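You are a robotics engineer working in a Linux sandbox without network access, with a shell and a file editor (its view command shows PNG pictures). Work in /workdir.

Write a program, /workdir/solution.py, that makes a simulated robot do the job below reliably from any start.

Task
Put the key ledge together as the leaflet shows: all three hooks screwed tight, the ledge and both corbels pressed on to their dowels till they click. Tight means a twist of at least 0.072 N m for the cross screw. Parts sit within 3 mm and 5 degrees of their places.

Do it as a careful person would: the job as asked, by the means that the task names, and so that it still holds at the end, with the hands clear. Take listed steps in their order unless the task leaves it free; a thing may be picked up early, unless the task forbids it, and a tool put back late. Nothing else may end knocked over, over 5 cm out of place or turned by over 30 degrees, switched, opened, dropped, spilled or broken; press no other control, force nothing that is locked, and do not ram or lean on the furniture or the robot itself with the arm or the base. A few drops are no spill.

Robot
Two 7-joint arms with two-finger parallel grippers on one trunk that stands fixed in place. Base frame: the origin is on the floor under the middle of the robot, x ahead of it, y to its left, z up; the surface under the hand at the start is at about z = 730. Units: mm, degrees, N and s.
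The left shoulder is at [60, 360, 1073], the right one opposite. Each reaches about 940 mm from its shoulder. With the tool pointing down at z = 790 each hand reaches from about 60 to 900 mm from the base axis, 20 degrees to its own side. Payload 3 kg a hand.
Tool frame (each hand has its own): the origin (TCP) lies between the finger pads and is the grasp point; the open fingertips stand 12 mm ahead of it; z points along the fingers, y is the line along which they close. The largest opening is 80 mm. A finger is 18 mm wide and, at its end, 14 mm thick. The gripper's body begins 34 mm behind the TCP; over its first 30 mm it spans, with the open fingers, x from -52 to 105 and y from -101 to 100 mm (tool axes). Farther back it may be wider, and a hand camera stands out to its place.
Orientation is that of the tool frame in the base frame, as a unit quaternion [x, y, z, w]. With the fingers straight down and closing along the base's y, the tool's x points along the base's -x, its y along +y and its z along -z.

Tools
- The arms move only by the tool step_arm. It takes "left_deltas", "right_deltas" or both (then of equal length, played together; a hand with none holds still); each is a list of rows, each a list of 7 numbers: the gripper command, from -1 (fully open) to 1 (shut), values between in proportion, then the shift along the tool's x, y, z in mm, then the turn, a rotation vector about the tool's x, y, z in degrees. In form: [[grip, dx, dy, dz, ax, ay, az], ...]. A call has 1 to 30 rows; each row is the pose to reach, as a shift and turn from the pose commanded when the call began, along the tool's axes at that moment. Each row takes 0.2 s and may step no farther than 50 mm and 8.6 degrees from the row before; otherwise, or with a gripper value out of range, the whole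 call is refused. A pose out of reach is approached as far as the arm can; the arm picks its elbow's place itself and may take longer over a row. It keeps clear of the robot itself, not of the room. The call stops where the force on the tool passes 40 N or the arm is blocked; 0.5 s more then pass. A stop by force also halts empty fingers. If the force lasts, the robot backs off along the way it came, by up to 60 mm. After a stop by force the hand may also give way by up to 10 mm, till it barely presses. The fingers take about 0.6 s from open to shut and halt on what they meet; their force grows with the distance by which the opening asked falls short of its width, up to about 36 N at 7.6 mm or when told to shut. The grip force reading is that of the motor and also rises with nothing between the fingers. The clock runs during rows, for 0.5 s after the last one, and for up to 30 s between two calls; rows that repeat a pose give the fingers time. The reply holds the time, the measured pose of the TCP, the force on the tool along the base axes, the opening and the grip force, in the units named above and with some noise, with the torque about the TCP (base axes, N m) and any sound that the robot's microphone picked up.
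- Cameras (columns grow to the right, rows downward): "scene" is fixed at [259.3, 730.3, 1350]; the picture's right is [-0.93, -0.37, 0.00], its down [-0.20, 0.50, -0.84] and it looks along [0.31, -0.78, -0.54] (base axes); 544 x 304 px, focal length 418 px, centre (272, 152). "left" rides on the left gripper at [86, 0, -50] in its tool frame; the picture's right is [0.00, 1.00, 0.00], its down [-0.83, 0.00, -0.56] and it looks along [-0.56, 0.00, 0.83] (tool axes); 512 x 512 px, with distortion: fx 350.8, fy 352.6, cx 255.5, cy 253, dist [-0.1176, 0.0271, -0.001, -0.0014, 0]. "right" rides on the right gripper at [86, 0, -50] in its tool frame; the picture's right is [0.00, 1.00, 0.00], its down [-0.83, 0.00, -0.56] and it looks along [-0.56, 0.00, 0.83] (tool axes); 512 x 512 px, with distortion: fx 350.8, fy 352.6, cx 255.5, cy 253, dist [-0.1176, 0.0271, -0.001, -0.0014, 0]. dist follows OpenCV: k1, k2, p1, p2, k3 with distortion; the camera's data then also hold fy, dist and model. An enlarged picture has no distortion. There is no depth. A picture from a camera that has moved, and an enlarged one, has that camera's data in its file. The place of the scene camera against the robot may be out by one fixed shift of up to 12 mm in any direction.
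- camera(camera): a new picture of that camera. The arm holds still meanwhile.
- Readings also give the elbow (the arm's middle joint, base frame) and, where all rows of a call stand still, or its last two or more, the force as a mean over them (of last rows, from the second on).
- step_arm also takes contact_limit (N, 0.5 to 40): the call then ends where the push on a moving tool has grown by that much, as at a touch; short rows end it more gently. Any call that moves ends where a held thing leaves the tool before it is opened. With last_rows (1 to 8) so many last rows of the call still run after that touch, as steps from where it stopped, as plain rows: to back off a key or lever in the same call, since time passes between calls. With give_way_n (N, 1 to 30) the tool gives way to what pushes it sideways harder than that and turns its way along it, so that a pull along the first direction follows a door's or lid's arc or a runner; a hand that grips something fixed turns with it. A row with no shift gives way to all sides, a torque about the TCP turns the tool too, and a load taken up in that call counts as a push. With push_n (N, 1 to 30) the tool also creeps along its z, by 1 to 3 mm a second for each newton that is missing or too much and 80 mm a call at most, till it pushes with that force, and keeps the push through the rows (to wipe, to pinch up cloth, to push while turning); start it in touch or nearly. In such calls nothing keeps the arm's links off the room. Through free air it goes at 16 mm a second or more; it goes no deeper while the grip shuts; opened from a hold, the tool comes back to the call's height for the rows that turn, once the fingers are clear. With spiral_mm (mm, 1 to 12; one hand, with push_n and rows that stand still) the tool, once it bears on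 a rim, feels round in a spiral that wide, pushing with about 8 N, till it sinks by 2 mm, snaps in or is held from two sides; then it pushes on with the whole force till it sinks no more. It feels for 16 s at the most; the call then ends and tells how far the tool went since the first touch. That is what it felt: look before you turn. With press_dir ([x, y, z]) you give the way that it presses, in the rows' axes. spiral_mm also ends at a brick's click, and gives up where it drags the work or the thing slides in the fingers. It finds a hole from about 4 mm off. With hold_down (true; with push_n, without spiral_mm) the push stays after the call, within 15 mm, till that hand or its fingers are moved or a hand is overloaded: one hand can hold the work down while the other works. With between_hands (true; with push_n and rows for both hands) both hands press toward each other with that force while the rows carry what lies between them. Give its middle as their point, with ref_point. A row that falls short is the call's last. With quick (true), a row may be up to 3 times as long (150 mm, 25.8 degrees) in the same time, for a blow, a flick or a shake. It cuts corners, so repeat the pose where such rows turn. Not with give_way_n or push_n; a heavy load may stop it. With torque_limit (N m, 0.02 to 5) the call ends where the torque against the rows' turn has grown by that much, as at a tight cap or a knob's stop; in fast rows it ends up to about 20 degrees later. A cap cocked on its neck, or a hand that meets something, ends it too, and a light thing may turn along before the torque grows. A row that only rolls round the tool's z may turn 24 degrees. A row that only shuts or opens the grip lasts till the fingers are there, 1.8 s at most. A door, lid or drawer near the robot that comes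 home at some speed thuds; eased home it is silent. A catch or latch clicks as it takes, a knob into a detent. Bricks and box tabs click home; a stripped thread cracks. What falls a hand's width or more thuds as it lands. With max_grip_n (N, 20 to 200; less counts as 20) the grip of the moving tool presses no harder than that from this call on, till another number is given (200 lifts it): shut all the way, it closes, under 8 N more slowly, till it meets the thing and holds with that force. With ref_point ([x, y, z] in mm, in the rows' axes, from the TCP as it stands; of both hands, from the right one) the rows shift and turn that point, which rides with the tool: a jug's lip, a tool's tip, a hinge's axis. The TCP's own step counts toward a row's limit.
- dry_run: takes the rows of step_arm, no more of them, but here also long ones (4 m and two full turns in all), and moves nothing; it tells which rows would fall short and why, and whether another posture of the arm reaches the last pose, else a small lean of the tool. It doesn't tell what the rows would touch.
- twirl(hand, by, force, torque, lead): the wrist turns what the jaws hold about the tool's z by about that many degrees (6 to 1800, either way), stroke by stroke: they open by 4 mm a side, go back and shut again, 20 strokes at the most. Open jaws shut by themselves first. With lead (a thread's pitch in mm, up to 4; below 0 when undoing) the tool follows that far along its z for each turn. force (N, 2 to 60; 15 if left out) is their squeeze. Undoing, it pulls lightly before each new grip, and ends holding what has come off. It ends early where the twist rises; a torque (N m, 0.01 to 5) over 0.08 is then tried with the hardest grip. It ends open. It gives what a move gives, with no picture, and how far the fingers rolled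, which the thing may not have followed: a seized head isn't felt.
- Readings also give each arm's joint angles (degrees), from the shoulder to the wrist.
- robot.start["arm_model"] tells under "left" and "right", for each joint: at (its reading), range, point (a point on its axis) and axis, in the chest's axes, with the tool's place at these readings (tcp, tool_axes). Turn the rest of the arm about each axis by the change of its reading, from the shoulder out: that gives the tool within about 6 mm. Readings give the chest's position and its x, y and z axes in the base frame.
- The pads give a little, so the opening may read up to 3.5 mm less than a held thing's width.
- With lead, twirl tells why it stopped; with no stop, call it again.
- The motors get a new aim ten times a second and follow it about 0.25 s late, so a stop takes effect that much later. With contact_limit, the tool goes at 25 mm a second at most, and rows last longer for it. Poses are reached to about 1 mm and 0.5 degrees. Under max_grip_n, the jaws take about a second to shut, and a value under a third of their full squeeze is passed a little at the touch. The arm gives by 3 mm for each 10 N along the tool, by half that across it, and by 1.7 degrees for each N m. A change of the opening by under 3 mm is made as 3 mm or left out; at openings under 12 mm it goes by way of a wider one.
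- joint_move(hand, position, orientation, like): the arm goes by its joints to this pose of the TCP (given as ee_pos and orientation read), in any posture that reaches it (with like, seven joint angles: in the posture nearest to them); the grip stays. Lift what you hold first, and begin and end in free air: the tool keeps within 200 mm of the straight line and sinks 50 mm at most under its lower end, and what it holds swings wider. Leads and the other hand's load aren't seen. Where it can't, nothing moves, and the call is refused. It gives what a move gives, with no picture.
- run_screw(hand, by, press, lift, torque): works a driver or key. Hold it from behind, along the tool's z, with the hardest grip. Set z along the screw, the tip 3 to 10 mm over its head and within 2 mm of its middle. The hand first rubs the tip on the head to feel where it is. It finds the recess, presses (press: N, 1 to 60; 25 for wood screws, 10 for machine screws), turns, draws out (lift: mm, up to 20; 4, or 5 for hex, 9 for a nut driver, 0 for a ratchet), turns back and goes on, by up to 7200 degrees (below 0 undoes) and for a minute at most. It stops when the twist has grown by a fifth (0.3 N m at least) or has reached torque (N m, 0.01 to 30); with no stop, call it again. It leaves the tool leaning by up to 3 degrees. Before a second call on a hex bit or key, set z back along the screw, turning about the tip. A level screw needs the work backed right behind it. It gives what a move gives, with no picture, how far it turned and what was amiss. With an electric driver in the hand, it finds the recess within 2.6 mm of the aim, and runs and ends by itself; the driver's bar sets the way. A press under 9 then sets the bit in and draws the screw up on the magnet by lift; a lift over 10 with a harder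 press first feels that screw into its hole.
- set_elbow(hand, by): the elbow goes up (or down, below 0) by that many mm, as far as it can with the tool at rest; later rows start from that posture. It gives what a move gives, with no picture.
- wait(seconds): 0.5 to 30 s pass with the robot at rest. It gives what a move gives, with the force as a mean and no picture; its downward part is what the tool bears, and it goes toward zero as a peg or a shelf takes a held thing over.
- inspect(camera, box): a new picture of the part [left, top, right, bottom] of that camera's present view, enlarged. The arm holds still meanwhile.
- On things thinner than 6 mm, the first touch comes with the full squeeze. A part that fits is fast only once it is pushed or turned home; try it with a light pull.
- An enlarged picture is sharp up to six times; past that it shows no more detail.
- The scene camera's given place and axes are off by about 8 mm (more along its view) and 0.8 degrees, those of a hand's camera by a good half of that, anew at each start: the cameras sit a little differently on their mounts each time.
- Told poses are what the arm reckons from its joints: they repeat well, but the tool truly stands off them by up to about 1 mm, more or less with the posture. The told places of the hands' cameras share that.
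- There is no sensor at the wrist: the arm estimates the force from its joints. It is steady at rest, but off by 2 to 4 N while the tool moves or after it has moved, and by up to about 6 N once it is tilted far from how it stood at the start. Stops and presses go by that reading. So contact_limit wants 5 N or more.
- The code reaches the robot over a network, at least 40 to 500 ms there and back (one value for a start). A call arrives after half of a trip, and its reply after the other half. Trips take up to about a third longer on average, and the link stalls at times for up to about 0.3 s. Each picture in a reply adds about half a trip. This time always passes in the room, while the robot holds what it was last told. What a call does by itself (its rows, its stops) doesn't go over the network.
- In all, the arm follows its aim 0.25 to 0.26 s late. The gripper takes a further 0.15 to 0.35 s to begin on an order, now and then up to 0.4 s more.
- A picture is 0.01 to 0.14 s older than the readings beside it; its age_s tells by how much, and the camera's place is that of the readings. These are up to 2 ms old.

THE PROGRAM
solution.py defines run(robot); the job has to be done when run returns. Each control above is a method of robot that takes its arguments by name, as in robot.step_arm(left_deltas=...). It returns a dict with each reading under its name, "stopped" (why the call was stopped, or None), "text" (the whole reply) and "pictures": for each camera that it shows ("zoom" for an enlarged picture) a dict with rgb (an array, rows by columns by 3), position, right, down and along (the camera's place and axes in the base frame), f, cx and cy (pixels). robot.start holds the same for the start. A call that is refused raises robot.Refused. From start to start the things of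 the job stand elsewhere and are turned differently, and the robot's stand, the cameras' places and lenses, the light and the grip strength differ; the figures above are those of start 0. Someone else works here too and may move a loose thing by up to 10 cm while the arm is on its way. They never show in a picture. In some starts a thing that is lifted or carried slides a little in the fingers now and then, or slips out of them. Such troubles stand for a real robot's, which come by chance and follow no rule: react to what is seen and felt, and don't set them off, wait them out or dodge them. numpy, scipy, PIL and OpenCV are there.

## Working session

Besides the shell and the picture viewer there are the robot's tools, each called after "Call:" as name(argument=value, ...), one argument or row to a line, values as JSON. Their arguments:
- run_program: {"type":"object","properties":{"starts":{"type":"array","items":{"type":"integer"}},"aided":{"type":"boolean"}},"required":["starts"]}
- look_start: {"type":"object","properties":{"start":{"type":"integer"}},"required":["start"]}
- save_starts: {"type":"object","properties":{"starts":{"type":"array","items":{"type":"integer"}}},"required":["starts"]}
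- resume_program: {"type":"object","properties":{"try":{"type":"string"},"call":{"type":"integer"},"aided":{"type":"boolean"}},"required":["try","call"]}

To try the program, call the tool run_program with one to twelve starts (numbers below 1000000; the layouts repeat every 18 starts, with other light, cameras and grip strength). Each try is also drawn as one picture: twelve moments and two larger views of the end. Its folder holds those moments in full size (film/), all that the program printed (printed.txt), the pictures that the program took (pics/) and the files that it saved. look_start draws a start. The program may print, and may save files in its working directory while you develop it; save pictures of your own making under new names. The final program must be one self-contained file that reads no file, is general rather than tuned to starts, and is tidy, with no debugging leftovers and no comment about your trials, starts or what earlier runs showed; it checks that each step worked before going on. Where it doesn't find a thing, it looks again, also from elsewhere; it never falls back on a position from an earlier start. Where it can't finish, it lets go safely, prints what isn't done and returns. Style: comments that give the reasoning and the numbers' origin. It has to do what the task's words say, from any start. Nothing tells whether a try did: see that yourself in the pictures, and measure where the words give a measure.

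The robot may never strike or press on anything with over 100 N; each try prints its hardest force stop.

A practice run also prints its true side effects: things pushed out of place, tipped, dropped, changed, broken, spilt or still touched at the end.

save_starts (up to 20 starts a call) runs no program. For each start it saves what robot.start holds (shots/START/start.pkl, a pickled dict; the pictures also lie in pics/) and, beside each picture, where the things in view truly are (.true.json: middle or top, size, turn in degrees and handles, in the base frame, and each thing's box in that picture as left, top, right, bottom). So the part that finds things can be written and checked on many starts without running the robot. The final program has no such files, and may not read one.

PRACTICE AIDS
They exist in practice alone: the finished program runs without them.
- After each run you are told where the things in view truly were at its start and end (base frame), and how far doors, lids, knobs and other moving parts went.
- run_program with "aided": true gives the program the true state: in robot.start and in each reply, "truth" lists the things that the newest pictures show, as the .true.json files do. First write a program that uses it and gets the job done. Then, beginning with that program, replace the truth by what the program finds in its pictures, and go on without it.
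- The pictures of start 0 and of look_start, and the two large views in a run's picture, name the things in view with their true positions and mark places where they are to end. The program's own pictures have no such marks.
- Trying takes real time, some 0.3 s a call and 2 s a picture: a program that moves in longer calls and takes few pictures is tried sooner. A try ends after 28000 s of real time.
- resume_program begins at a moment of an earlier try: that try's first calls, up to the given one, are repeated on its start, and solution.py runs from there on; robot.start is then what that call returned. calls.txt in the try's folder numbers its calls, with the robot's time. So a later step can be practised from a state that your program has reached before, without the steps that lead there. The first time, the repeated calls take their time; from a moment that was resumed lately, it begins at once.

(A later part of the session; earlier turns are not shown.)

```bash
cd /workdir; cat src/h_work.py src/i_carry.py
```

```text
# ------------------------------------------------------- moving and looking about

# Survey views of a hand: the point looked at (on the mat, y toward the hand's side), yaw, lean, distance.
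# The first four cover that side of the table, the last three show the back board from close by.
SURVEY = ((-40, 300, 0, -10, 330), (0, 300, 80, -10, 330), (-110, 120, 60, -5, 320), (-110, 120, -60, -5, 320),
          (-10, 110, -70, 0, 190), (-10, 110, 70, 0, 190), (-10, 80, 0, 15, 260))
FINE = (3, 2, 1.5, 1, 0.7, 0.5)  # search widths for enlarged pictures


class Scout:
    """Moves the hands about the bench and keeps the knowledge of it up to date."""

    def __init__(self, robot):
        readings = dict(robot.start)
        self.hands = self.left, self.right = [Hand(robot, name, readings) for name in ('left', 'right')]
        self.bench = None

    def other(self, hand):
        return self.right if hand is self.left else self.left

    # ---- moving

    def level_for(self, hand, stops):
        """The height at which the hand, with its load, clears everything on its way through the stops."""
        relief = self.bench.relief(hand.load)
        body = [PALM_POINTS, finger_points(hand.gap)]
        if hand.load:
            body.append(apply(hand.hold, hand.load.shape.skin[::7]))
        poses = [hand.aim]
        for stop in stops:
            poses += hand.path(poses[-1], stop, 10, 5)
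        poses = np.array(poses)
        points = np.hstack([apply_each(poses, np.vstack(body)), hand.wrist(poses)[0][:, None] + WRIST_BALL])
        # Things may stand where they aren't known to: an empty hand stays above the tallest,
        # a load, which shouldn't have far to fall, above the hooks.
        floor = self.bench.mat[2, 3] + (45 if hand.load else 75)
        room = np.minimum(relief.room(points, 9) - 10, points[..., 2].min(axis=1) - floor)
        return (poses[:, 2, 3] - room).max()

    def travel(self, hand, goal):
        """Up, over and down to the goal; by way of the table's front if the leaflet is in the way."""
        stops, level = [goal], self.level_for(hand, [goal])
        if level > max(hand.aim[2, 3], goal[2, 3]) + 90:
            detour = [shifted(hand.aim, -130 * X), shifted(goal, -130 * X), goal]
            if self.level_for(hand, detour) < level - 30:
                stops, level = detour, self.level_for(hand, detour)
        if level > 1150:
            raise Trouble(f'the {hand.name} hand has no free way')
        raised = [shifted(stop, Z * max(level - stop[2, 3], 0)) for stop in [hand.aim] + stops]
        hand.move(*raised, goal, step=30 if hand.load else ROW_MM, settle=3)

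    def park(self, hand):
        """To the hand's own side, out of the other's way and clear of the wall."""
        y = max(hand.side * 440, self.bench.mat[1, 3] - 430)
        if np.linalg.norm(hand.aim[:3, 3] - (380, y, 1000)) > 30:
            self.travel(hand, frame((380, y, 1000), DOWN))

    def back_off(self, hand, height=60):
        hand.move(shifted(hand.aim, height * way_out(hand.aim)), step=20, settle=3)

    def go_and_look(self, hand, target, distance, yaw, lean):
        """Brings the camera before a point; tells whether it could."""
        self.park(self.other(hand))
        for tool in hand.viewpoints(target, distance, yaw, lean)[:12]:
            if self.bench.relief(hand.load).room(apply(tool, PALM_POINTS), 9) > 25 and hand.can_reach(tool):
                self.travel(hand, tool)
                return True
        return False

    def free_hand(self, point):
        return min(self.hands, key=lambda hand: np.linalg.norm(point - hand.shoulder) + 400 * bool(hand.load))

    # ---- the first look

    def first_look(self):
        """Finds the back board from high above."""
        for x, y in ((420, 0), (520, -120), (520, 120)):
            for hand in sorted(self.hands, key=lambda hand: -hand.side * y):
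                hand.move(frame((x, y + hand.side * 190, 1090), DOWN), settle=3)
            views = [hand.picture() for hand in self.hands]
            board = find_board(views, TABLE)
            if board is not None:
                return board, views
        raise Trouble("the back board isn't in sight")

    def tour(self, hand, stops):
        return [hand.picture() for x, y, yaw, lean, distance in stops
                if self.go_and_look(hand, apply(self.bench.mat, (x, hand.side * y, 15)), distance, yaw, lean)]

    def calibrate(self, hand, views):
        """Finds how the camera truly sits on the hand, together with the back board's pose: the views
        agree on the board only with the right mount, and the finger pads tie the camera to the TCP."""
        hand.open(24)
        pads = [hand.zoom(apply(hand.pose, box_corners((-9, 9), (-24, 24), (-6, 12))), 2)]
        hand.open(70)
        pads += [hand.zoom(apply(hand.pose, box_corners((-9, 9), (35 * side, 49 * side), (-6, 12))), 4)
                 for side in (1, -1)]
        for close_ups, slack, reaches in (([], [5, 5, 8, 1, 1, 1, 5, 5, 2, 1], [10, 10, 8, 6, 4, 3, 2, 1, 1]),
                                          (pads, [3, 3, 3, 0.5, 0.5, 0.5, 3, 3, 3, 1], [2, 2, 1.5, 1, 0.7, 0.5, 0.3])):
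            board = lambda x, start=self.bench.board: shifted(start @ frame(R=rot(Z, x[9])), x[6:9])
            mount = lambda x, start=hand.mount: start @ nudge(x)
            sights = [(view, BOARD, lambda x, tool=view.tool: (board(x), tool @ mount(x)), view.fingers)
                      for view in views]
            sights += [(view, PADS[side], lambda x, at=side * view.gap / 2: (frame(at * Y), mount(x)), ())
                       for view in close_ups for side in (1, -1)]
            x, tally = fit(sights, slack, reaches)
            self.bench.board, hand.mount = board(x), mount(x)
        shares = tally[:len(views), 0] / np.maximum(tally[:len(views), 1], 1)
        DEBUG('calibrated', hand.name, self.bench.board[:3, 3], hand.mount[:3, 3], shares)
        if len(views) < 5 or np.sort(shares)[1] < 0.55:
            hand.mount = hand.told_mount
            raise Trouble(f"the {hand.name} camera's views of the back board disagree")
        for view in views:
            view.mount = hand.mount

    def survey(self):
        """Finds the mat and everything on it, and calibrates both hand cameras on the way."""
        board, first = self.first_look()
        bench = self.bench = Bench(board, board)
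        bench.leaflet = board @ frame((170, 0, -MAT_HEIGHT))
        views, wide = [], list(first)
        for hand, overview in zip(self.hands[::-1], first[::-1]):
            seen = self.tour(hand, SURVEY)
            self.calibrate(hand, seen)
            overview.mount = hand.mount
            views, wide = views + seen, wide + seen[:4]
        bench.mat = refine(views, MAT, bench.board, [3, 3, 1, 0.01, 0.01, 0.3], [5, 3, 2, 1.5], bench.flat()[1:]).pose
        mat = bench.mat
        # The ledge and the screwdriver are kept between chocks.
        ledge = refine(views, LEDGE, mat @ frame((120, 0, 0)), [2, 8, 1, 0.1, 1, 0.5], [8, 5, 3, 2, 1.5], bench.flat())
        driver = search(wide[2:6], DRIVER, [mat @ frame((-4, -290, 12), resting(DRIVERS.rests[0], yaw + flip))
                                            for yaw in range(-9, 10, 3) for flip in (0, 180)], grid(30, 3), 3.5)
        driver = refine(wide[2:6], DRIVER, driver, [3, 3, 2, 1, 1, 2], [4, 3, 2, 1.5], bench.flat())
        leaflet = search(wide, LEAFLET, [mat @ frame((185, 0, -MAT_HEIGHT), rot(Z, yaw)) for yaw in range(-6, 7, 2)],
                         grid(20, 4, [X])[:, None].repeat(71, 1).reshape(-1, 3) + np.tile(grid(140, 4, [Y]), (11, 1)),
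                         5, [(LEDGE, ledge.pose)])
        bench.leaflet = refine(wide, LEAFLET, leaflet, [4, 4, 0.5, 0.1, 0.1, 1], [6, 4, 3, 2], [(LEDGE, ledge.pose)]).pose
        bench.parts = [Part(kind, match.pose if match.share > 0.5 else None)
                       for kind, match in ((LEDGES, ledge), (DRIVERS, driver))]
        bench.parts += [Part(kind) for kind in [HOOKS] * 3 + [SCREWS] * 3 + [CORBELS] * 2]
        self.seek(views)

    # ---- finding things again

    def close_ups(self, spot, kind):
        hand = self.free_hand(spot)
        around = spot + box_corners(*[(-8 - kind.shape.size / 2, 8 + kind.shape.size / 2)] * 3)
        return [hand.zoom(around, 2) for yaw in (-50, 50)
                if self.go_and_look(hand, spot, 170 + kind.shape.size / 2, yaw, 10)]

    def seek(self, views, near=None):
        """Looks for the lost parts in the views, all over the table or near a point."""
        bench = self.bench
        area = apply(bench.mat, np.mgrid[-380:260:3, -450:500:3, 0:1].reshape(3, -1).T)
        if near is not None:
            area = area[np.linalg.norm((area - near)[:, :2], axis=1) < 200]
        wanted = [part.kind for part in bench.parts if part.lost]
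        if wanted and views:
            tall = bench.tall(*(hand.load for hand in self.hands)) + [(LEAFLET, bench.leaflet)]
            for kind, pose in find_parts(views, wanted, area, bench.ground(), bench.flat(), tall, self.close_ups):
                part = next(part for part in bench.parts if part.lost and part.kind is kind)
                part.pose, part.lost = pose, False
                DEBUG('found', kind.name, apply(pose, kind.shape.middle), pose[2, :3])

    def review(self, views, near=None):
        """Holds what is known against new views: what isn't where it was counts as lost, and is looked for."""
        bench = self.bench
        self.locate_board(views)
        for part in bench.parts:
            if not part.lost and part.seat is None and all(hand.load is not part for hand in self.hands):
                match = refine(views, part.shape, part.pose, [1.5] * 6, [2, 1.5, 1], bench.solids(part))
                DEBUG('review', part.kind.name, part.pose[:3, 3], match.share, match.length)
                part.lost = match.share < 0.45 and match.length > 3 * part.shape.size
        self.seek(views, near)

    def look_round(self, point):
        hand = self.free_hand(point)
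        point = np.r_[point[:2], self.bench.mat[2, 3] + 15]
        views = [hand.picture() for yaw, lean in ((-65, -5), (0, -15), (65, -5))
                 if self.go_and_look(hand, point, 290, yaw, lean)]
        self.review(views, point)

    def look_everywhere(self, turn):
        """The survey's wide views, with more toward the table's front, from other sides with each turn."""
        stops = [(x, y, yaw + 25 * (turn % 3 - 1), lean, distance) for x, y, yaw, lean, distance in
                 SURVEY[:4] + ((-220, 300, -45, -15, 330), (-220, 100, 45, -15, 330), (40, 90, 0, -15, 300))]
        self.review([view for hand in self.hands if not hand.load for view in self.tour(hand, stops)])

    def locate_board(self, views, near=None):
        """Fits the back board anew, best about the point near: it lies loose, and the arm's error differs from place to place."""
        bench = self.bench
        others = bench.tall(*(hand.load for hand in self.hands)) + [
            (hand.load.shape, hand.pose @ hand.hold) for hand in self.hands if hand.load]
        about = None if near is None else frame(near)
        match = refine(views, BOARD, bench.board, [2, 2, 1, 0.1, 0.1, 0.4], FINE[:-1], others, about)
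        if match.length > 300 and match.share < 0.55:
            poses = [bench.board @ frame(R=rot(Z, yaw)) for yaw in np.arange(-30, 31, 2)]
            board = search(views, BOARD, poses, grid(110, 5), 7, others)
            match = refine(views, BOARD, board, [5, 5, 1, 0.1, 0.1, 2], (8, 6, 4) + FINE[:-1], others)
            if match.share < 0.55:
                raise Trouble("the back board isn't where it was")
        DEBUG('board', match.pose[:3, 3] - bench.board[:3, 3], heading(match.pose[:, 0]), match.share, match.length)
        bench.board = match.pose

    def sight(self, hand, part, pose, slack):
        """The fit of a part that is expected at a pose, in a new enlarged picture."""
        view = hand.zoom(apply(pose, part.shape.corners), 12)
        others = self.bench.solids(part, hand.load)
        match = refine([view], part.shape, pose, slack, FINE, others)
        if match.share < 0.75:
            turns = [frame(pose[:3, 3], rot(Z, yaw) @ pose[:3, :3]) for yaw in np.arange(-3, 4) * 250 / part.shape.size]
            found = search([view], part.shape, turns, grid(10, 1), 1.5, others)
            match = max(match, refine([view], part.shape, found, slack, FINE, others), key=worth)
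        DEBUG('sight', part.kind.name, match.pose[:3, 3] - pose[:3, 3], turn_vector(match.pose @ inv(pose)), match.share, view=view, show=[(part.shape, match.pose)])
        return match


# ------------------------------------------------------------------- carrying

def way_out(tool):
    """Up, as far as the pads allow: a part slides from between them without touching."""
    return unit(Z - tool[2, 1] * tool[:3, 1])


def squared(hold, grasp):
    """Closing pads centre a part and turn its pinched faces flat to them."""
    pinch = hold @ grasp
    return frame(pinch[:3, 3] * (1, 0, 1), swing(pinch[:3, 1], Y) @ pinch[:3, :3]) @ inv(grasp)


class Porter(Scout):
    """Picks parts up and sets them down."""

    def station(self, part, pose, **options):
        return Station(part.kind, twins(part.kind, pose), self.hands, self.bench.relief(part), **options)

    def next_leg(self, part, goal):
        """The best first leg of a part's way to a station that the arm can really do."""
        relief = self.bench.relief(part)
        poses = twins(part.kind, part.pose)
        if part.kind is LEDGES:
            # Between its chocks the ledge can tip toward the robot by 10 degrees, which brings the wrist 40 mm nearer.
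            back = unit(np.cross(Z, part.pose[:3, 1]) * np.sign(part.pose[1, 1]))
            foot = frame(part.pose[:3, 3] + 8 * back)
            poses += [foot @ frame(R=rot(np.cross(Z, back), tip)) @ inv(foot) @ part.pose for tip in (5, 10)]
        start = Station(part.kind, poses, self.hands, relief, lambda tools: 8 * np.abs(tools[:, 2, 1]))
        stops = lambda: list(relays(part.kind, self.bench.free_spots(part), self.hands, relief))
        refused = []
        for leg in islice(legs(part.kind, start, goal, self.hands, stops), 300):
            tool = leg.source @ leg.grasp
            if len(refused) < 8 and all(hand is not leg.hand or turn_between(tool, tried) > 15 for hand, tried in refused):
                self.park(self.other(leg.hand))
                if leg.hand.can_reach(shifted(tool, 70 * Z), tool, shifted(tool, 70 * Z),
                                      shifted(leg.target @ leg.grasp, 70 * Z), leg.target @ leg.grasp):
                    return leg
                refused.append((leg.hand, tool))
        raise Trouble(f'no grasp is free for the {part.kind.name}')

    def pick(self, part, leg):
        """Takes a part as planned. Gives False if it lies too differently for that plan."""
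        hand, before = leg.hand, part.pose
        tool = leg.source @ leg.grasp
        hand.open()
        self.travel(hand, shifted(tool, max(45, 0.4 * part.shape.size) * way_out(tool) - 20 * tool[:3, 2]))
        match = self.sight(hand, part, before, [4, 4, 0.7, 1, 1, 4] if self.is_level(part) else [4, 4, 1.5, 3, 3, 4])
        if match.share < 0.55:
            part.lost = True
            raise Trouble(f"the {part.kind.name} isn't where it was")
        part.pose = spun(match.pose, before[:3, 1]) if part.kind.turned else match.pose
        if self.is_level(part):
            part.pose = self.levelled(part)
        change = part.pose @ inv(before)
        if np.linalg.norm((change @ tool - tool)[:3, 3]) > 4 or turn_between(part.pose, before) > 6:
            return False
        tool = change @ tool
        tipped = angle(leg.source[:3, 2], before[:3, 2]) > 1
        hand.open(leg.width + 2 * SPARE + 24 * tipped)
        hand.move(shifted(tool, 30 * way_out(tool)), step=25)
        hand.trim(shifted(tool, 30 * way_out(tool)), 0.6, 2)
        if hand.touch(-30 * way_out(tool), 8, 4) and hand.pose[2, 3] - tool[2, 3] > 2:
            raise Trouble(f'the fingers met something beside the {part.kind.name}')
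        hand.shut()
        hand.load, hand.leg = part, leg._replace(source=change @ leg.source)
        hand.hold = squared(inv(hand.pose) @ hand.leg.source, leg.grasp)
        DEBUG('gripped', hand.name, hand.gap, leg.width, hand.pose[:3, 3] - tool[:3, 3], 'lean', lean_of(tool), hand.read('force'))
        if not hand.holding:
            raise Trouble(f"the fingers didn't get the {part.kind.name}")
        self.back_off(hand, 25)
        return True

    def levelled(self, part):
        """The part's pose, tipped to the nearest of its rests."""
        down = max((part.pose[:3, :3] @ unit(rest) for rest in part.kind.rests), key=lambda down: -down[2])
        if part.kind.turned and abs(part.pose[2, 2]) < 0.8:
            return part.pose
        middle = frame(apply(part.pose, part.shape.middle))
        return middle @ frame(R=swing(down, -Z)) @ inv(middle) @ part.pose

    def is_level(self, part):
        return turn_between(part.pose, self.levelled(part)) < 4

    def fetch(self, part, goal):
        """Gets a part into a hand from which it can go to a station, setting it down on the way if need be."""
        for _ in range(7):
            leg = self.next_leg(part, goal)
            if self.pick(part, leg):
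                if leg.last:
                    return leg.hand
                self.put(leg.hand, leg.target)
        raise Trouble(f"the {part.kind.name} couldn't be turned as needed")

    def measure_load(self, hand):
        """A load may have slid or turned between the pads."""
        part = hand.load
        if not hand.holding:
            raise Trouble(f'the {part.kind.name} is no longer in the hand')
        view = hand.zoom(apply(hand.pose @ hand.hold, part.shape.corners), 8)
        fitted = lambda start: refine([view], part.shape, view.tool @ nudge(start) @ hand.hold,
                                      [2, 0.3, 2, 0.5, 3, 0.5], FINE + (0.4,), about=view.tool)
        match = fitted(np.zeros(6))
        if match.share < 0.8 and part.kind is not LEDGES:  # of the ledge, too little shows for a search
            turns = np.arange(-4, 5) * min(6, 400 / part.shape.size)
            poses = [view.tool @ frame(R=rot(Y, turn)) @ hand.hold for turn in turns]
            found = search([view], part.shape, poses, grid(9, 1, view.tool[:3, [0, 2]].T), 1.5)
            step = inv(view.tool) @ found @ inv(hand.hold)
            match = max(match, fitted(np.r_[step[:3, 3], turn_vector(step)]), key=lambda match: match.share)
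        hold = inv(view.tool) @ match.pose
        DEBUG('load', part.kind.name, (hold @ inv(hand.hold))[:3, 3], turn_vector(hold @ inv(hand.hold)), match.share, hand.gap, view=view, show=[(part.shape, match.pose)])
        if match.share < 0.45:
            raise Trouble(f"the {part.kind.name} doesn't sit in the hand as it should")
        hand.hold = spun(hold, hand.hold[:3, 1]) if part.kind.turned else hold

    def release(self, hand, height=60):
        part = hand.load
        part.pose = hand.pose @ hand.hold
        hand.open(hand.leg.width + 2 * SPARE)
        hand.load = None
        self.back_off(hand, height)

    def put(self, hand, target, measure=True):
        """Sets the load down on the table."""
        part = hand.load
        self.travel(hand, shifted(target @ inv(hand.hold), 20 * Z))
        if measure:
            self.measure_load(hand)
            hand.move(shifted(target @ inv(hand.hold), 20 * Z))
        if not hand.touch(-13 * Z, 7, 3):
            hand.touch(-14 * Z, 5, 0.7)
        DEBUG('put', part.kind.name, (hand.pose @ hand.hold - target)[:3, 3], hand.read('force'))
        self.release(hand)
        part.pose = self.bench.ground().settle(part.shape, self.levelled(part))
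```

```bash
cd /workdir; cat src/j_job.py
```

```text
# -------------------------------------------------------------------- the job

PLATE_TOP = BOARD_TOP - POCKET_DEPTH + HOOK_PLATE
SCREW_DROP = 13      # a screw falls that far into its hole before its thread bites
SCREW_TORQUE = 0.15
PRESS_FORCE = 28     # push fits take 24 N at the most
HANDLE_GRASP = frame((0, 0, DRIVER_BALANCE), rot(Y, -90))
BUTT_GRASP = frame((0, 0, DRIVER_BUTT + 33), rot(Z, 180))  # the butt rests against the palm

HOOK_SEATS = [frame((x, y, BOARD_TOP - POCKET_DEPTH)) for x, y in POCKETS]
SCREW_SEATS = [frame((x + HOOK_HOLE, y, PLATE_TOP - SCREW_DROP)) for x, y in POCKETS]
SEATS = {HOOKS: HOOK_SEATS, SCREWS: SCREW_SEATS, CORBELS: [frame((*seat, BOARD_TOP)) for seat in CORBEL_SEATS],
         LEDGES: [frame((*LEDGE_SEAT, BOARD_TOP))]}


def handover_pose(worker):
    """Of the screwdriver between the hands: its butt points up toward the hand that works it."""
    z = unit((0, -worker.side, -1))
    y = -worker.side * X
    return frame((520, -80 * worker.side, 890) - DRIVER_BALANCE * z, np.array([np.cross(y, z), y, z]).T)


class Job(Porter):

    def __init__(self, robot):
        super().__init__(robot)
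        self.tight = set()
        self.focus = None  # the part being worked on
        self.driver_home = None

    def parts(self, kind):
        return [part for part in self.bench.parts if part.kind is kind]

    def on_seat(self, kind, seat):
        return next((part for part in self.parts(kind)
                     if part.seat is not None and np.linalg.norm((part.seat - seat)[:2, 3]) < 10), None)

    # ---- mounting

    def next_part(self, kind, turn):
        """A loose part and a free seat. Both are paired from left to right, which keeps the ways short."""
        loose = sorted((part for part in self.parts(kind) if part.seat is None and not part.lost),
                       key=lambda part: -part.pose[1, 3])
        seats = [seat for seat in SEATS[kind] if not self.on_seat(kind, seat)]
        if not loose:
            raise Trouble(f'no loose {kind.name} is in sight')
        return loose[turn % len(loose)], seats[turn % len(loose)]

    def bring(self, part, seat, above):
        """Fetches a part and holds it over its seat. Gives the hand, and the seat with the turn that suits it."""
        bench = self.bench
        self.focus = part

        def fuss(tools):
            """An upright hand sees the seat best and presses straightest. A hook's curl hides its hole from behind."""
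            blind = (part.kind is SCREWS) & (tools[:, :3, 0] @ bench.board[:3, 0] < 0)
            return np.where(blind, np.inf, (lean_of(tools) / 25) ** 2)

        hand = self.fetch(part, self.station(part, bench.board @ seat, fuss=fuss))
        seat = spun(seat, (inv(bench.board) @ hand.leg.target)[:3, 1])
        tool = lambda height: shifted(bench.board @ seat @ inv(hand.hold), height * Z)
        self.travel(hand, tool(above + 40))
        views = [hand.picture()]
        self.locate_board(views, apply(bench.board, seat[:3, 3]))
        self.measure_load(hand)
        hand.move(tool(above + 40), tool(above), step=15, settle=3)
        self.locate_board(views + [hand.picture()], apply(bench.board, seat[:3, 3]))
        self.measure_load(hand)
        return hand, seat

    def lower(self, hand, target, start, end, step=0.7):
        """Lets the load down on its target from height start till it touches; gives its height then."""
        tool = target @ inv(hand.hold)
        hand.move(shifted(tool, start * Z), step=8)
        hand.trim(tool)
        miss = hand.pose[:3, 3] - tool[:3, 3]
        hand.touch((end - start) * Z, 5, step)
        hand.call('wait', seconds=0.5)
        DEBUG('lowered', miss, hand.pose[:3, 3] - tool[:3, 3], hand.read('force'))
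        return hand.pose[2, 3] - tool[2, 3]

    def misfit(self, hand, part, seat, slack=(2, 2, 2, 3, 3, 3)):
        """The pose of a part against its seat, as the hand sees it now."""
        bench = self.bench
        self.locate_board([hand.picture()], apply(bench.board, seat[:3, 3]))
        match = self.sight(hand, part, bench.board @ seat, slack)
        part.pose, part.lost = match.pose, match.share < 0.5
        if part.lost:
            raise Trouble(f"the {part.kind.name} isn't at its seat")
        return inv(bench.board @ seat) @ match.pose

    def mount_hook(self, turn):
        """The pocket is only half a millimetre wider than the hook on each side. A hook that
        has stayed on its rim is taken again and shifted by what the picture shows."""
        hook, seat = self.next_part(HOOKS, turn)
        hand, seat = self.bring(hook, seat, 14)
        self.lower(hand, self.bench.board @ seat, 6, -3)
        for _ in range(5):
            self.release(hand, 45)
            misfit = self.misfit(hand, hook, seat)
            DEBUG('hook misfit', misfit[:3, 3], turn_vector(misfit))
            if misfit[2, 3] < 1 and angle(misfit[:3, 2], Z) < 1.3 and np.linalg.norm(misfit[:2, 3]) < 2:
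                hook.seat = seat
                return
            if np.linalg.norm(misfit[:3, 3]) > 6 or turn_between(misfit, frame()) > 12:
                break
            target = self.bench.board @ seat
            tool = target @ inv(hand.hold)
            shift = apply(hook.pose, hand.leg.grasp[:3, 3]) - apply(target, hand.leg.grasp[:3, 3])
            hand.move(shifted(tool, shift), step=15)
            hand.shut()
            hand.load = hook
            tool = shifted(hand.pose, (target - hook.pose)[:3, 3] * (1, 1, 0) + 0.5 * Z)
            hand.move(shifted(hand.aim, (tool - hand.pose)[:3, 3]))
            hand.trim(tool)
        raise Trouble("the hook doesn't go into its pocket")

    def hole_seen(self, hand, seat):
        """The seat of a screw as the hook's hole shows it, for the hook has some play in its pocket."""
        bench = self.bench
        hook = self.on_seat(HOOKS, seat @ frame(-HOOK_HOLE * np.linalg.inv(seat[:3, :3]) @ X))
        place = bench.place_of(hook)
        view = hand.zoom(apply(place, box_corners((-6, 24), (-9, 9), (0, HOOK_PLATE))), 8)
        others = [(hand.load.shape, view.tool @ hand.hold)] if hand.load else []
        match = refine([view], HOOK, place, [1.5, 1.5, 0.5, 0.2, 0.2, 1], FINE[1:] + (0.4,), others)
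        DEBUG('hole', (match.pose - place)[:3, 3], match.share, view=view, show=[(HOOK, match.pose)] + others)
        if match.share < 0.5:
            hook.pose, hook.seat = place, None
            raise Trouble('a hook has left its pocket')
        hole = (HOOK_HOLE, 0, HOOK_PLATE)
        return shifted(bench.board @ seat, apply(match.pose, hole) - apply(place, hole)), view

    def insert_screw(self, turn):
        screw, seat = self.next_part(SCREWS, turn)
        hand, seat = self.bring(screw, seat, SCREW_DROP + 10)
        target, _ = self.hole_seen(hand, seat)
        for _ in range(5):
            if self.lower(hand, target, SCREW_DROP + 3, -4) < SCREW_DROP - 6:
                break
            # The tip stands on the plate. As both are at one height, one picture tells how far it is from the hole.
            self.measure_load(hand)
            hole, view = self.hole_seen(hand, seat)
            tip = apply(view.tool, hand.hold[:3, 3])
            seen = view.on_level(view.project(tip), hole[2, 3] + SCREW_DROP)[0]
            target = shifted(hole, (tip - seen) * (1, 1, 0))
            DEBUG('tip', seen - hole[:3, 3])
            self.back_off(hand, 4)
        else:
            raise Trouble("the screw doesn't find its hole")
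        self.release(hand, 45)
        misfit = self.misfit(hand, screw, seat, (1, 1, 2, 1, 1, 0.01))
        if np.linalg.norm(misfit[:2, 3]) > 3 or misfit[2, 3] > 4:
            raise Trouble("the screw isn't in its hole")
        screw.seat = seat

    def press_on(self, kind, turn):
        """Presses a corbel or the ledge on to its dowels."""
        part, seat = self.next_part(kind, turn)
        hand, seat = self.bring(part, seat, DOWEL_HEIGHT + 8)
        target = self.bench.board @ seat
        height = self.lower(hand, target, DOWEL_HEIGHT + 3, -1, 1.2)
        down = list(inv(hand.aim)[:3, :3] @ -Z)
        if height > DOWEL_HEIGHT - 2.5:
            reply = hand.play([hand.aim] * 3, push_n=PRESS_FORCE, spiral_mm=5, press_dir=down)
        else:
            reply = hand.play([shifted(hand.aim, -k * Z) for k in range(1, 25)], contact_limit=PRESS_FORCE)
        DEBUG('pressed', (hand.pose @ hand.hold - target)[:3, 3], hand.read('force'))
        hand.move(shifted(hand.aim, 0 * Z))
        self.release(hand, 45)
        misfit = self.misfit(hand, part, seat, (2, 2, 3, 2, 2, 2))
        DEBUG('pressed misfit', misfit[:3, 3], turn_vector(misfit))
        part.seat = seat

    # ---- the screwdriver

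    def hand_over(self, giver, taker, worker):
        """Passes the screwdriver between a hand that holds it by the side and the worker, which holds it from behind."""
        driver, place = giver.load, handover_pose(worker)
        grasp, giver_grasp = (BUTT_GRASP, HANDLE_GRASP) if taker is worker else (HANDLE_GRASP, BUTT_GRASP)
        self.park(taker)
        spin = spun(place, (place @ giver_grasp)[:3, 1] * np.sign(giver.hold[1, 1]))
        self.travel(giver, spin @ inv(giver.hold))
        self.measure_load(giver)
        giver.move(spin @ inv(giver.hold))
        taker.open()
        taker.move(place @ grasp @ frame(-160 * Z), place @ grasp @ frame(-70 * Z), settle=3)
        pose = spun(giver.pose @ giver.hold, place[:3, 1])
        view = taker.zoom(apply(pose, DRIVER.corners))
        match = refine([view], DRIVER, pose, [2, 2, 2, 1, 1, 1], (4,) + FINE, giver.body)
        DEBUG('handover', (match.pose - pose)[:3, 3], angle(match.pose[:3, 2], pose[:3, 2]), match.share, view=view, show=[(DRIVER, match.pose)])
        if match.share < 0.45 or not giver.holding:
            raise Trouble("the screwdriver isn't seen in the other hand")
        pose = spun(match.pose, place[:3, 1])
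        tool = pose @ grasp
        taker.move(tool @ frame(-40 * Z), step=15)
        taker.touch(40 * tool[:3, 2], 10, 4)
        DEBUG('taker at', (inv(tool) @ taker.pose)[:3, 3])
        taker.shut()
        taker.load, taker.leg = driver, giver.leg._replace(hand=taker, grasp=grasp, width=32)
        taker.hold = squared(inv(taker.pose) @ pose, grasp)
        DEBUG('taken', taker.gap, taker.read('force'), giver.read('force'))
        if not taker.holding:
            taker.load = None
            raise Trouble("the other hand didn't get the screwdriver")
        giver.open(60)
        giver.load = None
        giver.move(giver.aim @ frame(-110 * Z), step=25)
        self.park(giver)

    def driving_pose(self, hand, tip, point):
        """The upright tool pose that puts the bit's tip (tool frame) at a point. The camera
        looks from the side, where no hook hides the screw."""
        tools = [frame(point - upright(yaw) @ tip, upright(yaw)) for yaw in (-90, 90)]
        return min(tools, key=hand.strain)

    def take_driver(self):
        """Has the screwdriver put into the hand that reaches all screws best, and gives that hand."""
        driver = self.focus = self.parts(DRIVERS)[0]
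        holder = next((hand for hand in self.hands if hand.load is driver), None)
        if holder and holder.hold[2, 2] > 0.9:
            return holder
        heads = [apply(self.bench.board, seat[:3, 3]) + SCREW_LENGTH * Z for seat in SCREW_SEATS]
        tip = (DRIVER_TIP - BUTT_GRASP[2, 3]) * Z
        # The right hand picks the screwdriver up, so the left gets it with less ado.
        worker = min(self.hands, key=lambda hand: (hand is self.right) * 1.0 + max(
            hand.strain(self.driving_pose(hand, tip, head + 20 * Z)) for head in heads))
        giver = self.other(worker)
        if not holder:
            if driver.lost:
                raise Trouble("the screwdriver isn't in sight")
            if self.driver_home is None:
                self.driver_home = driver.pose
            place = handover_pose(worker)
            across = (place @ HANDLE_GRASP)[:3, :3]
            goal = Station(DRIVERS, [place], self.hands, self.bench.relief(driver), lambda tools: np.where(
                np.einsum('nij,ij->n', tools[:, :3, :3], across) > 1 + 2 * np.cos(np.radians(11)), 0, np.inf))
            goal.costs[self.hands.index(worker)] = np.inf
            holder = self.fetch(driver, goal)
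        self.hand_over(holder, worker, worker)
        return worker

    def aim_driver(self, hand, seat):
        """Sets the tip 8.5 mm over a seated screw's head; the head stands up to 5 mm higher."""
        bench = self.bench
        tip = lambda: apply(hand.hold, DRIVER_TIP * Z)
        over = lambda place, height: self.driving_pose(hand, tip(), place[:3, 3] + Z * (SCREW_DROP + 4 + height))
        self.travel(hand, over(bench.board @ seat, 45))
        self.measure_load(hand)
        self.locate_board([hand.picture()], apply(bench.board, seat[:3, 3]))
        hand.move(over(bench.board @ seat, 45), over(bench.board @ seat, 24), step=15, settle=3)
        place, view = self.hole_seen(hand, seat)
        hook = bench.board @ frame(seat[:3, 3] + (-HOOK_HOLE, 0, SCREW_DROP - HOOK_PLATE))
        match = max((refine([view], SCREW, shifted(place, -sunk * Z), [0.5, 0.5, 1.5, 0.5, 0.5, 0.01], FINE[2:] + (0.3,),
                            [(HOOK, hook), (BOARD, bench.board), (DRIVER, view.tool @ hand.hold)])
                     for sunk in (0, 2.5, 5)), key=lambda match: match.share)
        DEBUG('head', (match.pose - place)[:3, 3], match.share, 'tip', tip(), view=view, show=[(SCREW, match.pose)])
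        tool = over(place, 8.5)
        hand.move(tool, step=8)
        hand.trim(tool)
        DEBUG('aimed', view=hand.zoom(np.array([place[:3, 3] + 12 * Z, place[:3, 3] + 28 * Z]), 8), show=[(DRIVER, hand.pose @ hand.hold)])

    def tighten(self, turn):
        n = next(n for n in range(3) if n not in self.tight)
        hand = self.take_driver()
        self.park(self.other(hand))
        for _ in range(7):
            self.aim_driver(hand, SCREW_SEATS[n])
            reply = hand.call('run_screw', hand=hand.name, by=7200, press=10, lift=4, torque=SCREW_TORQUE)
            hand.aim = hand.pose
            DEBUG('driven', (inv(self.bench.board @ SCREW_SEATS[n]) @ hand.pose @ hand.hold @ frame(DRIVER_TIP * Z))[:3, 3], attitude(hand.pose))
            hand.move(shifted(hand.aim, 30 * Z), step=6)
            if any(word in reply['text'] for word in ('twist', 'tight', 'torque has', 'reached')):
                self.tight.add(n)
                return
        raise Trouble("the screw doesn't get tight")

    def return_driver(self, turn):
        driver = self.focus = self.parts(DRIVERS)[0]
        holder = next((hand for hand in self.hands if hand.load is driver), None)
        if holder and holder.hold[2, 2] > 0.9:
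            self.hand_over(holder, self.other(holder), holder)
            holder = self.other(holder)
        if holder:
            self.put(holder, spun(holder.leg.source, holder.leg.source[:3, 1] * np.sign(holder.hold[1, 1])))
        if np.linalg.norm((driver.pose - self.driver_home)[:3, 3]) > 15:
            hand = self.fetch(driver, self.station(driver, self.driver_home))
            self.put(hand, hand.leg.target)
        DEBUG('driver back', self.sight(self.free_hand(driver.pose[:3, 3]), driver, self.driver_home, [4, 4, 1.5, 3, 3, 4]).share)

    # ---- when something goes wrong

    def recover(self, turn):
        """Frees the hands and looks at the bench again."""
        where = None if self.focus is None else self.focus.pose[:3, 3]
        for hand in self.hands:
            hand.aim = hand.pose
            part = hand.load
            if part and not hand.holding:
                part.pose, part.lost, hand.load = hand.pose @ hand.hold, True, None
                where = part.pose[:3, 3]
            if hand.pose[2, 3] < self.bench.mat[2, 3] + 130:
                if not hand.load:
                    hand.open(max(hand.gap, hand.leg.width if hand.leg else 0) + 8)
                self.back_off(hand)
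            if hand.load and hand.load.kind is not DRIVERS:
                self.put(hand, hand.leg.source, measure=False)
        if where is not None:
            self.look_round(where)
        if any(part.lost for part in self.bench.parts):
            self.look_everywhere(turn)

    def attempt(self, step, *arguments):
        """Does a step, and does it again after looking round if it goes wrong."""
        for turn in range(5):
            try:
                if turn and self.bench and self.bench.parts:
                    self.recover(turn)
                return step(*arguments, turn)
            except Trouble as trouble:
                print(f'Trouble: {trouble}.')
                DEBUG('TROUBLE', trouble)
        raise Trouble(f'{step.__name__} failed again and again')
```

```bash
cd /workdir; cat dev/lg.sh dev/x1.py; dev/lg.sh 023 11 150 | cut -c1-260 | tail -50
```

```text
#!/bin/bash
# lg.sh run start [from_t to_t]
sed -e 's/^ *[0-9]* //' -e 's/ contact: the push on the tool grew by/ contact/' -e 's/(the readings are from after the stop)//' -e 's/; the commanded pose is now the measured one//' -e 's/  */ /g' -e 's/\[ /[/g' -e 's/ \]/]/g' /workdir/runs/$1_start$2/log.txt | awk -v a=${3:-0} -v b=${4:-99999} '/^t[0-9]+ /{t=substr($1,2)+0} t>=a&&t<=b' | cut -c1-${W:-230}
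LIMIT,CPU_LIMIT=1500,500
def main(robot):
    global SCREW_TORQUE
    REC[0]=robot; job=Job(robot)
    job.attempt(lambda turn:job.survey()); true('hook','screw','corbel')
    if START in (0,1,5,9):
        SCREW_TORQUE={0:.1,1:.15,5:.2,9:.12}[START]
        job.attempt(job.mount_hook); true('hook','board')
        job.attempt(job.insert_screw); true('hook','screw','board')
        job.tight={n for n in range(3) if not job.on_seat(SCREWS,SCREW_SEATS[n])}
        job.attempt(job.tighten); true('hook','screw','board')
        job.attempt(job.return_driver)
    elif START in (2,6,8,11):
        for k in (CORBELS,CORBELS,LEDGES): job.attempt(job.press_on,k); true('corbel','ledge','board')
    else:
        for k in range(3): job.attempt(job.mount_hook); true('hook','board')
        for k in range(3): job.attempt(job.insert_screw); true('screw','board')
    for h in job.hands: job.park(h)
run=recorded(main)
t158 found corbel [705.98 272.31 762.04] [-0.14 -0.14 0.98] 
 TRUE hook(553, 161, 758)y107t0 hook(551, -262, 758)y-168t0 hook(528, -187, 758)y92t0 screw(543, -69, 749)y-17t0 screw(537, -131, 749)y-75t0 corbel(706, 273, 762)y-43t12 corbel(637, 248, 765)y-165t0 screw(562, 70, 749)y61t0
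t158 leg 1.25 1.25 0.00 0.00 
t173 sight corbel [-0.45 0.45 1.6] [-0.41 0.17 -0.04] 0.98 #1
t185 gripped left 19.60 20 [-0.2 -0.25 -0.06] lean 11.72 [-0.3 -0.8 0.8] 
t191 board [-0.15 0.25 0.2] 0.08 0.95 704.00 
t191 load corbel [0.19 0.05 0.09] [0.2 -0.03 0.05] 1.00 19.60 #2
t195 board [0.03 0.03 -0.01] 0.08 0.92 1200.00 
t195 load corbel [0.02 0. -0.02] [-0.01 -0.02 -0.02] 1.00 19.60 #3
 [97 step_arm t=201.8] stopped in row 14 (left hand): the force on the tool changed by as much as was asked
t203 lowered [-0.32 -0.02 15.18] [0.38 -0.12 1.68] [-0.7 0.4 0.] 
 [99 step_arm t=207.0] heard: snap | stopped in row 14 (left hand): the force on the tool changed by as much as was asked
t207 pressed [0.31 -0.02 0.18] [-1.4 1.3 0.6] 
t212 board [0.25 -0.18 0.19] 0.06 0.93 636.00 
t212 sight corbel [0.26 -0.04 0.47] [-0.02 -0.06 -0.] 0.95 #4
t212 pressed misfit [0.26 -0.04 0.47] [-0.02 -0.06 -0.] 
 TRUE ledge(815, -83, 772)y-90t0 corbel(708, 89, 784)y-90t0 corbel(637, 248, 765)y-165t0 board(695, -83, 753)y-90t0 board(690, -83, 741)y-90t0
t212 leg 7.26 1.03 1.80 4.43 
 [106 dry_run t=None] right hand would fall short: row 6, 7, 8, 9 (row 6: joint 7 at its end (1 is at the shoulder); short by 22.0 mm and 57.0 degrees; another posture of the arm reaches the last pose)
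t221 leg 7.30 1.07 1.80 4.43 
t229 sight corbel [0.13 0.55 0.12] [-0.09 0.2 -0.1] 1.00 #5
t240 gripped right 59.80 60 [-0.21 0.12 1.19] lean 30.00 [-1. -1.2 -0.9] 
t248 board [0.06 0.55 -0.75] -0.10 0.93 1120.00 
t248 load corbel [-0.83 -0.09 -0.72] [0.18 1.46 0.18] 0.89 59.80 #6
t252 board [0.16 0.02 0.01] -0.13 0.69 1780.00 
t252 load corbel [0.01 -0.02 -0.02] [0.07 0.08 0.02] 0.89 59.80 #7
 [124 step_arm t=258.6] stopped in row 14 (right hand): the force on the tool changed by as much as was asked
t260 lowered [0.12 -0.29 15.77] [0.02 -0.39 1.47] [1.1 0.8 0.2] 
 [126 step_arm t=264.0] heard: snap | stopped in row 15 (right hand): the force on the tool changed by as much as was asked
t264 pressed [0.32 -0.33 0.25] [0.5 0.5 2.1] 
t270 board [0.06 -0.37 -0.06] -0.14 0.93 1072.00 
t270 sight corbel [0.06 0.1 0.44] [0.01 0.09 0.28] 0.83 #8
t270 pressed misfit [0.06 0.1 0.44] [0.01 0.09 0.28] 
 TRUE ledge(815, -83, 772)y-90t0 corbel(708, 89, 784)y-90t0 corbel(708, -255, 784)y-90t0 board(695, -83, 753)y-90t0 board(690, -83, 741)y-90t0
t270 leg 1.25 1.25 0.00 0.00 
t279 sight ledge [-0.25 0.34 0.03] [-0.05 0.15 -0.09] 0.98 #9
t289 gripped right 15.70 16 [0.08 0.01 0.04] lean 5.00 [0.1 -0.1 0.4] 
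t294 board [-0.28 0.73 0.36] -0.19 0.93 892.00 
t294 load ledge [0. -0.12 -0.16] [-0.03 0.27 0.05] 0.77 15.70 #10
t298 board [0.04 0.01 -0.02] -0.21 0.91 1644.00 
t298 load ledge [-0. -0.01 -0.31] [-0. -0.24 0.02] 0.78 15.70 #11
 [154 step_arm t=312.7] stopped in row 8 (right hand): the force on the tool changed by as much as was asked
t314 lowered [-0.51 0.86 14.9] [-0.51 0.06 10.5] [0.9 -1.5 -2.3] 
 [156 step_arm t=332.1] the right tool went since the first touch: [-2.7, 2.0, -0.2]
t332 pressed [-2.75 2.69 1.1] [5.1 3.2 2.7] 
t338 board [-1.67 0.97 0.93] -0.04 0.63 692.00 
t338 sight ledge [-1.09 -11.78 -0.05] [-1.74 -0.14 0.] 0.79 #12
t338 pressed misfit [-1.08 -11.78 -0.05] [-1.74 -0.14 0.] 
 TRUE ledge(744, -80, 792)y-90t0 corbel(705, 92, 784)y-90t0 corbel(706, -252, 784)y-90t0 board(693, -80, 753)y-90t0 board(690, -83, 741)y-90t0
end; robot time 344.4 cpu 20
```

```bash
cd /workdir; dev/lg.sh 023 8 130 | cut -c1-240 | head -70
```

```text
t146 classify [326.18 482.03 755.45] ['corbel 0.33 -92', 'corbel 0.30 -92'] 
t146 classify [312.12 453. 741.67] ['corbel 0.58 58', 'corbel 0.57 51'] 
t158 classify [326.12 481.64 755.54] ['corbel 0.39 -47', 'corbel 0.30 -105'] 
t158 classify [327.11 465.01 741.67] ['corbel 0.54 63', 'corbel 0.48 28'] 
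t170 classify [299.7 487.43 757.36] ['corbel 0.31 -106', 'corbel 0.30 -96'] 
t170 classify [297.12 455.98 741.67] ['corbel 0.61 68', 'corbel 0.71 79'] 
 [100 dry_run t=None] left hand would fall short: row 1, 2, 3 (row 1: joint 4 at its end (1 is at the shoulder); short by 3.0 mm and 12.0 degrees; another posture of the arm reaches the last pose)
 [101 dry_run t=None] left hand would fall short: row 1, 2, 3 (row 1: joint 2, 4 at its end (1 is at the shoulder); short by 4.0 mm and 27.0 degrees; another posture of the arm reaches the last pose)
 [102 dry_run t=None] left hand would fall short: row 1 (row 1: joint 4 at its end (1 is at the shoulder); short by 2.0 mm and 4.0 degrees; another posture of the arm reaches the last pose)
 [103 dry_run t=None] left hand would fall short: row 1, 2, 3 (row 1: joint 4 at its end (1 is at the shoulder); short by 11.0 mm and 33.0 degrees; another posture of the arm reaches the last pose)
 [104 dry_run t=None] left hand would fall short: row 1, 2, 3 (row 1: joint 4 at its end (1 is at the shoulder); short by 10.0 mm and 39.0 degrees; another posture of the arm reaches the last pose)
 [105 dry_run t=None] left hand would fall short: row 1, 2, 3, 4 (row 1: joint 2, 4 at its end (1 is at the shoulder); short by 4.0 mm and 20.0 degrees; another posture of the arm reaches the last pose)
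t181 classify [268.24 456.3 740.4] ['corbel 0.41 -35', 'corbel 0.41 -32'] 
t181 classify [303.13 443.99 741.67] ['corbel 0.56 45', 'corbel 0.79 105'] 
 [109 dry_run t=None] left hand would fall short: row 2 (row 2: joint 4 at its end (1 is at the shoulder); short by 1.0 mm and 4.0 degrees; another posture of the arm reaches the last pose)
 [113 dry_run t=None] left hand would fall short: row 2, 3 (row 2: joint 2, 4 at its end (1 is at the shoulder); short by 1.0 mm and 14.0 degrees; another posture of the arm reaches the last pose)
 [114 dry_run t=None] left hand would fall short: row 2, 3 (row 2: joint 2, 4 at its end (1 is at the shoulder); short by 3.0 mm and 31.0 degrees; another posture of the arm reaches the last pose)
t191 classify [269.42 455.46 740.55] ['corbel 0.38 -50', 'corbel 0.34 -83'] 
t191 classify [663.31 285.39 749.62] ['corbel 0.92 631'] 
t191 found corbel [692.89 284.04 765.08] [-0. -0.01 1.] 
 TRUE hook(507, 94, 758)y54t0 hook(554, -77, 758)y171t0 hook(488, 24, 758)y146t0 screw(498, -25, 749)y-54t0 screw(550, -2, 749)y36t0 corbel(836, 213, 740)y142t90 corbel(694, 284, 765)y108t0 screw(477, -174, 741)y116t0
t191 leg 0.04 0.04 0.00 0.00 
t201 sight corbel [0.32 -0.7 0.92] [-0.28 0.18 -0.41] 1.00 #1
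t208 gripped left 19.60 20 [0.4 -0.04 -0.01] lean 0.00 [-0.3 -1.2 0.8] 
t216 board [-0.12 -0.01 1.97] 0.46 0.64 748.00 
t216 load corbel [0.13 -0.03 -0.03] [-0.06 0.36 -0.12] 0.92 19.60 #2
t219 board [0.37 0.05 -0.18] 0.51 0.63 1252.00 
t219 load corbel [0.05 0. -0.05] [-0.04 0.08 -0.02] 0.94 19.60 #3
 [134 step_arm t=222.5] stopped in row 6 (left hand): the force on the tool changed by as much as was asked
t224 lowered [-0.31 -0.15 15.42] [-0.31 -0.25 11.72] [0.2 -0.6 1.5] 
 [136 step_arm t=227.9] the left tool went since the first touch: [1.2, -0.1, -12.1] | heard: snap | stopped in row 3 (left hand): it sank and bears again, or is held from two sides
t228 pressed [0.75 -0.18 -0.27] [0. -0.7 2.3] 
t232 board [0.61 -0.25 -0.47] 0.37 0.89 652.00 
t232 sight corbel [0.22 0.1 0.44] [0.26 0.28 0.31] 0.91 #4
t232 pressed misfit [0.22 0.09 0.44] [0.26 0.28 0.31] 
 TRUE ledge(765, -33, 772)y-90t0 corbel(836, 213, 740)y142t90 corbel(657, 139, 784)y-90t0 board(645, -33, 753)y-90t0 board(640, -33, 741)y-90t0
t232 TROUBLE no grasp is free for the corbel 
t252 board [0.21 0.2 0.11] 0.42 0.97 1736.00 
t252 review ledge [764.4 -32.83 738.18] 0.98 1400.00 
t252 review screwdriver [640.84 -322.85 749.83] 0.94 195.00 
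t252 review hook [506.8 94.09 738.84] 0.00 0.00 
t252 review hook [553.91 -76.64 738.66] 0.71 326.00 
t252 review hook [487.93 24.22 738.63] 0.00 0.00 
t252 review screw [549.9 -1.74 739.78] 0.00 0.00 
t252 review screw [497.7 -24.9 740.53] 0.00 0.00 
t252 review screw [476.85 -173.83 732.04] 0.00 0.00 
t252 review corbel [809.34 221.38 739.31] 0.95 1157.50 
t252 TROUBLE no grasp is free for the corbel 
t270 board [0.15 -0.04 -0.23] 0.44 0.96 1744.00 
t270 review ledge [764.4 -32.83 738.18] 0.96 1360.00 
t270 review screwdriver [640.84 -322.85 749.83] 0.93 201.00 
t270 review hook [506.8 94.09 738.84] 0.00 0.00 
t270 review hook [553.91 -76.64 738.66] 0.66 322.00 
t270 review hook [487.93 24.22 738.63] 0.00 0.00 
t270 review screw [549.9 -1.74 739.78] 0.00 0.00 
t270 review screw [497.7 -24.9 740.53] 0.00 0.00 
t270 review screw [476.85 -173.83 732.04] 0.00 0.00 
t270 review corbel [809.34 221.38 739.31] 0.95 1157.50 
t270 TROUBLE no grasp is free for the corbel 
t288 board [0.02 -0.02 0.04] 0.45 0.96 1744.00 
t288 review ledge [764.4 -32.83 738.18] 0.97 1404.00 
t288 review screwdriver [640.84 -322.85 749.83] 0.92 195.00 
t288 review hook [506.8 94.09 738.84] 0.00 0.00 
t288 review hook [553.91 -76.64 738.66] 0.66 326.00 
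t288 review hook [487.93 24.22 738.63] 0.00 0.00 
t288 review screw [549.9 -1.74 739.78] 0.00 0.00 
t288 review screw [497.7 -24.9 740.53] 0.00 0.00 
t288 review screw [476.85 -173.83 732.04] 0.00 0.00 
t288 review corbel [809.34 221.38 739.31] 0.94 1157.50 
t288 TROUBLE no grasp is free for the corbel 
```

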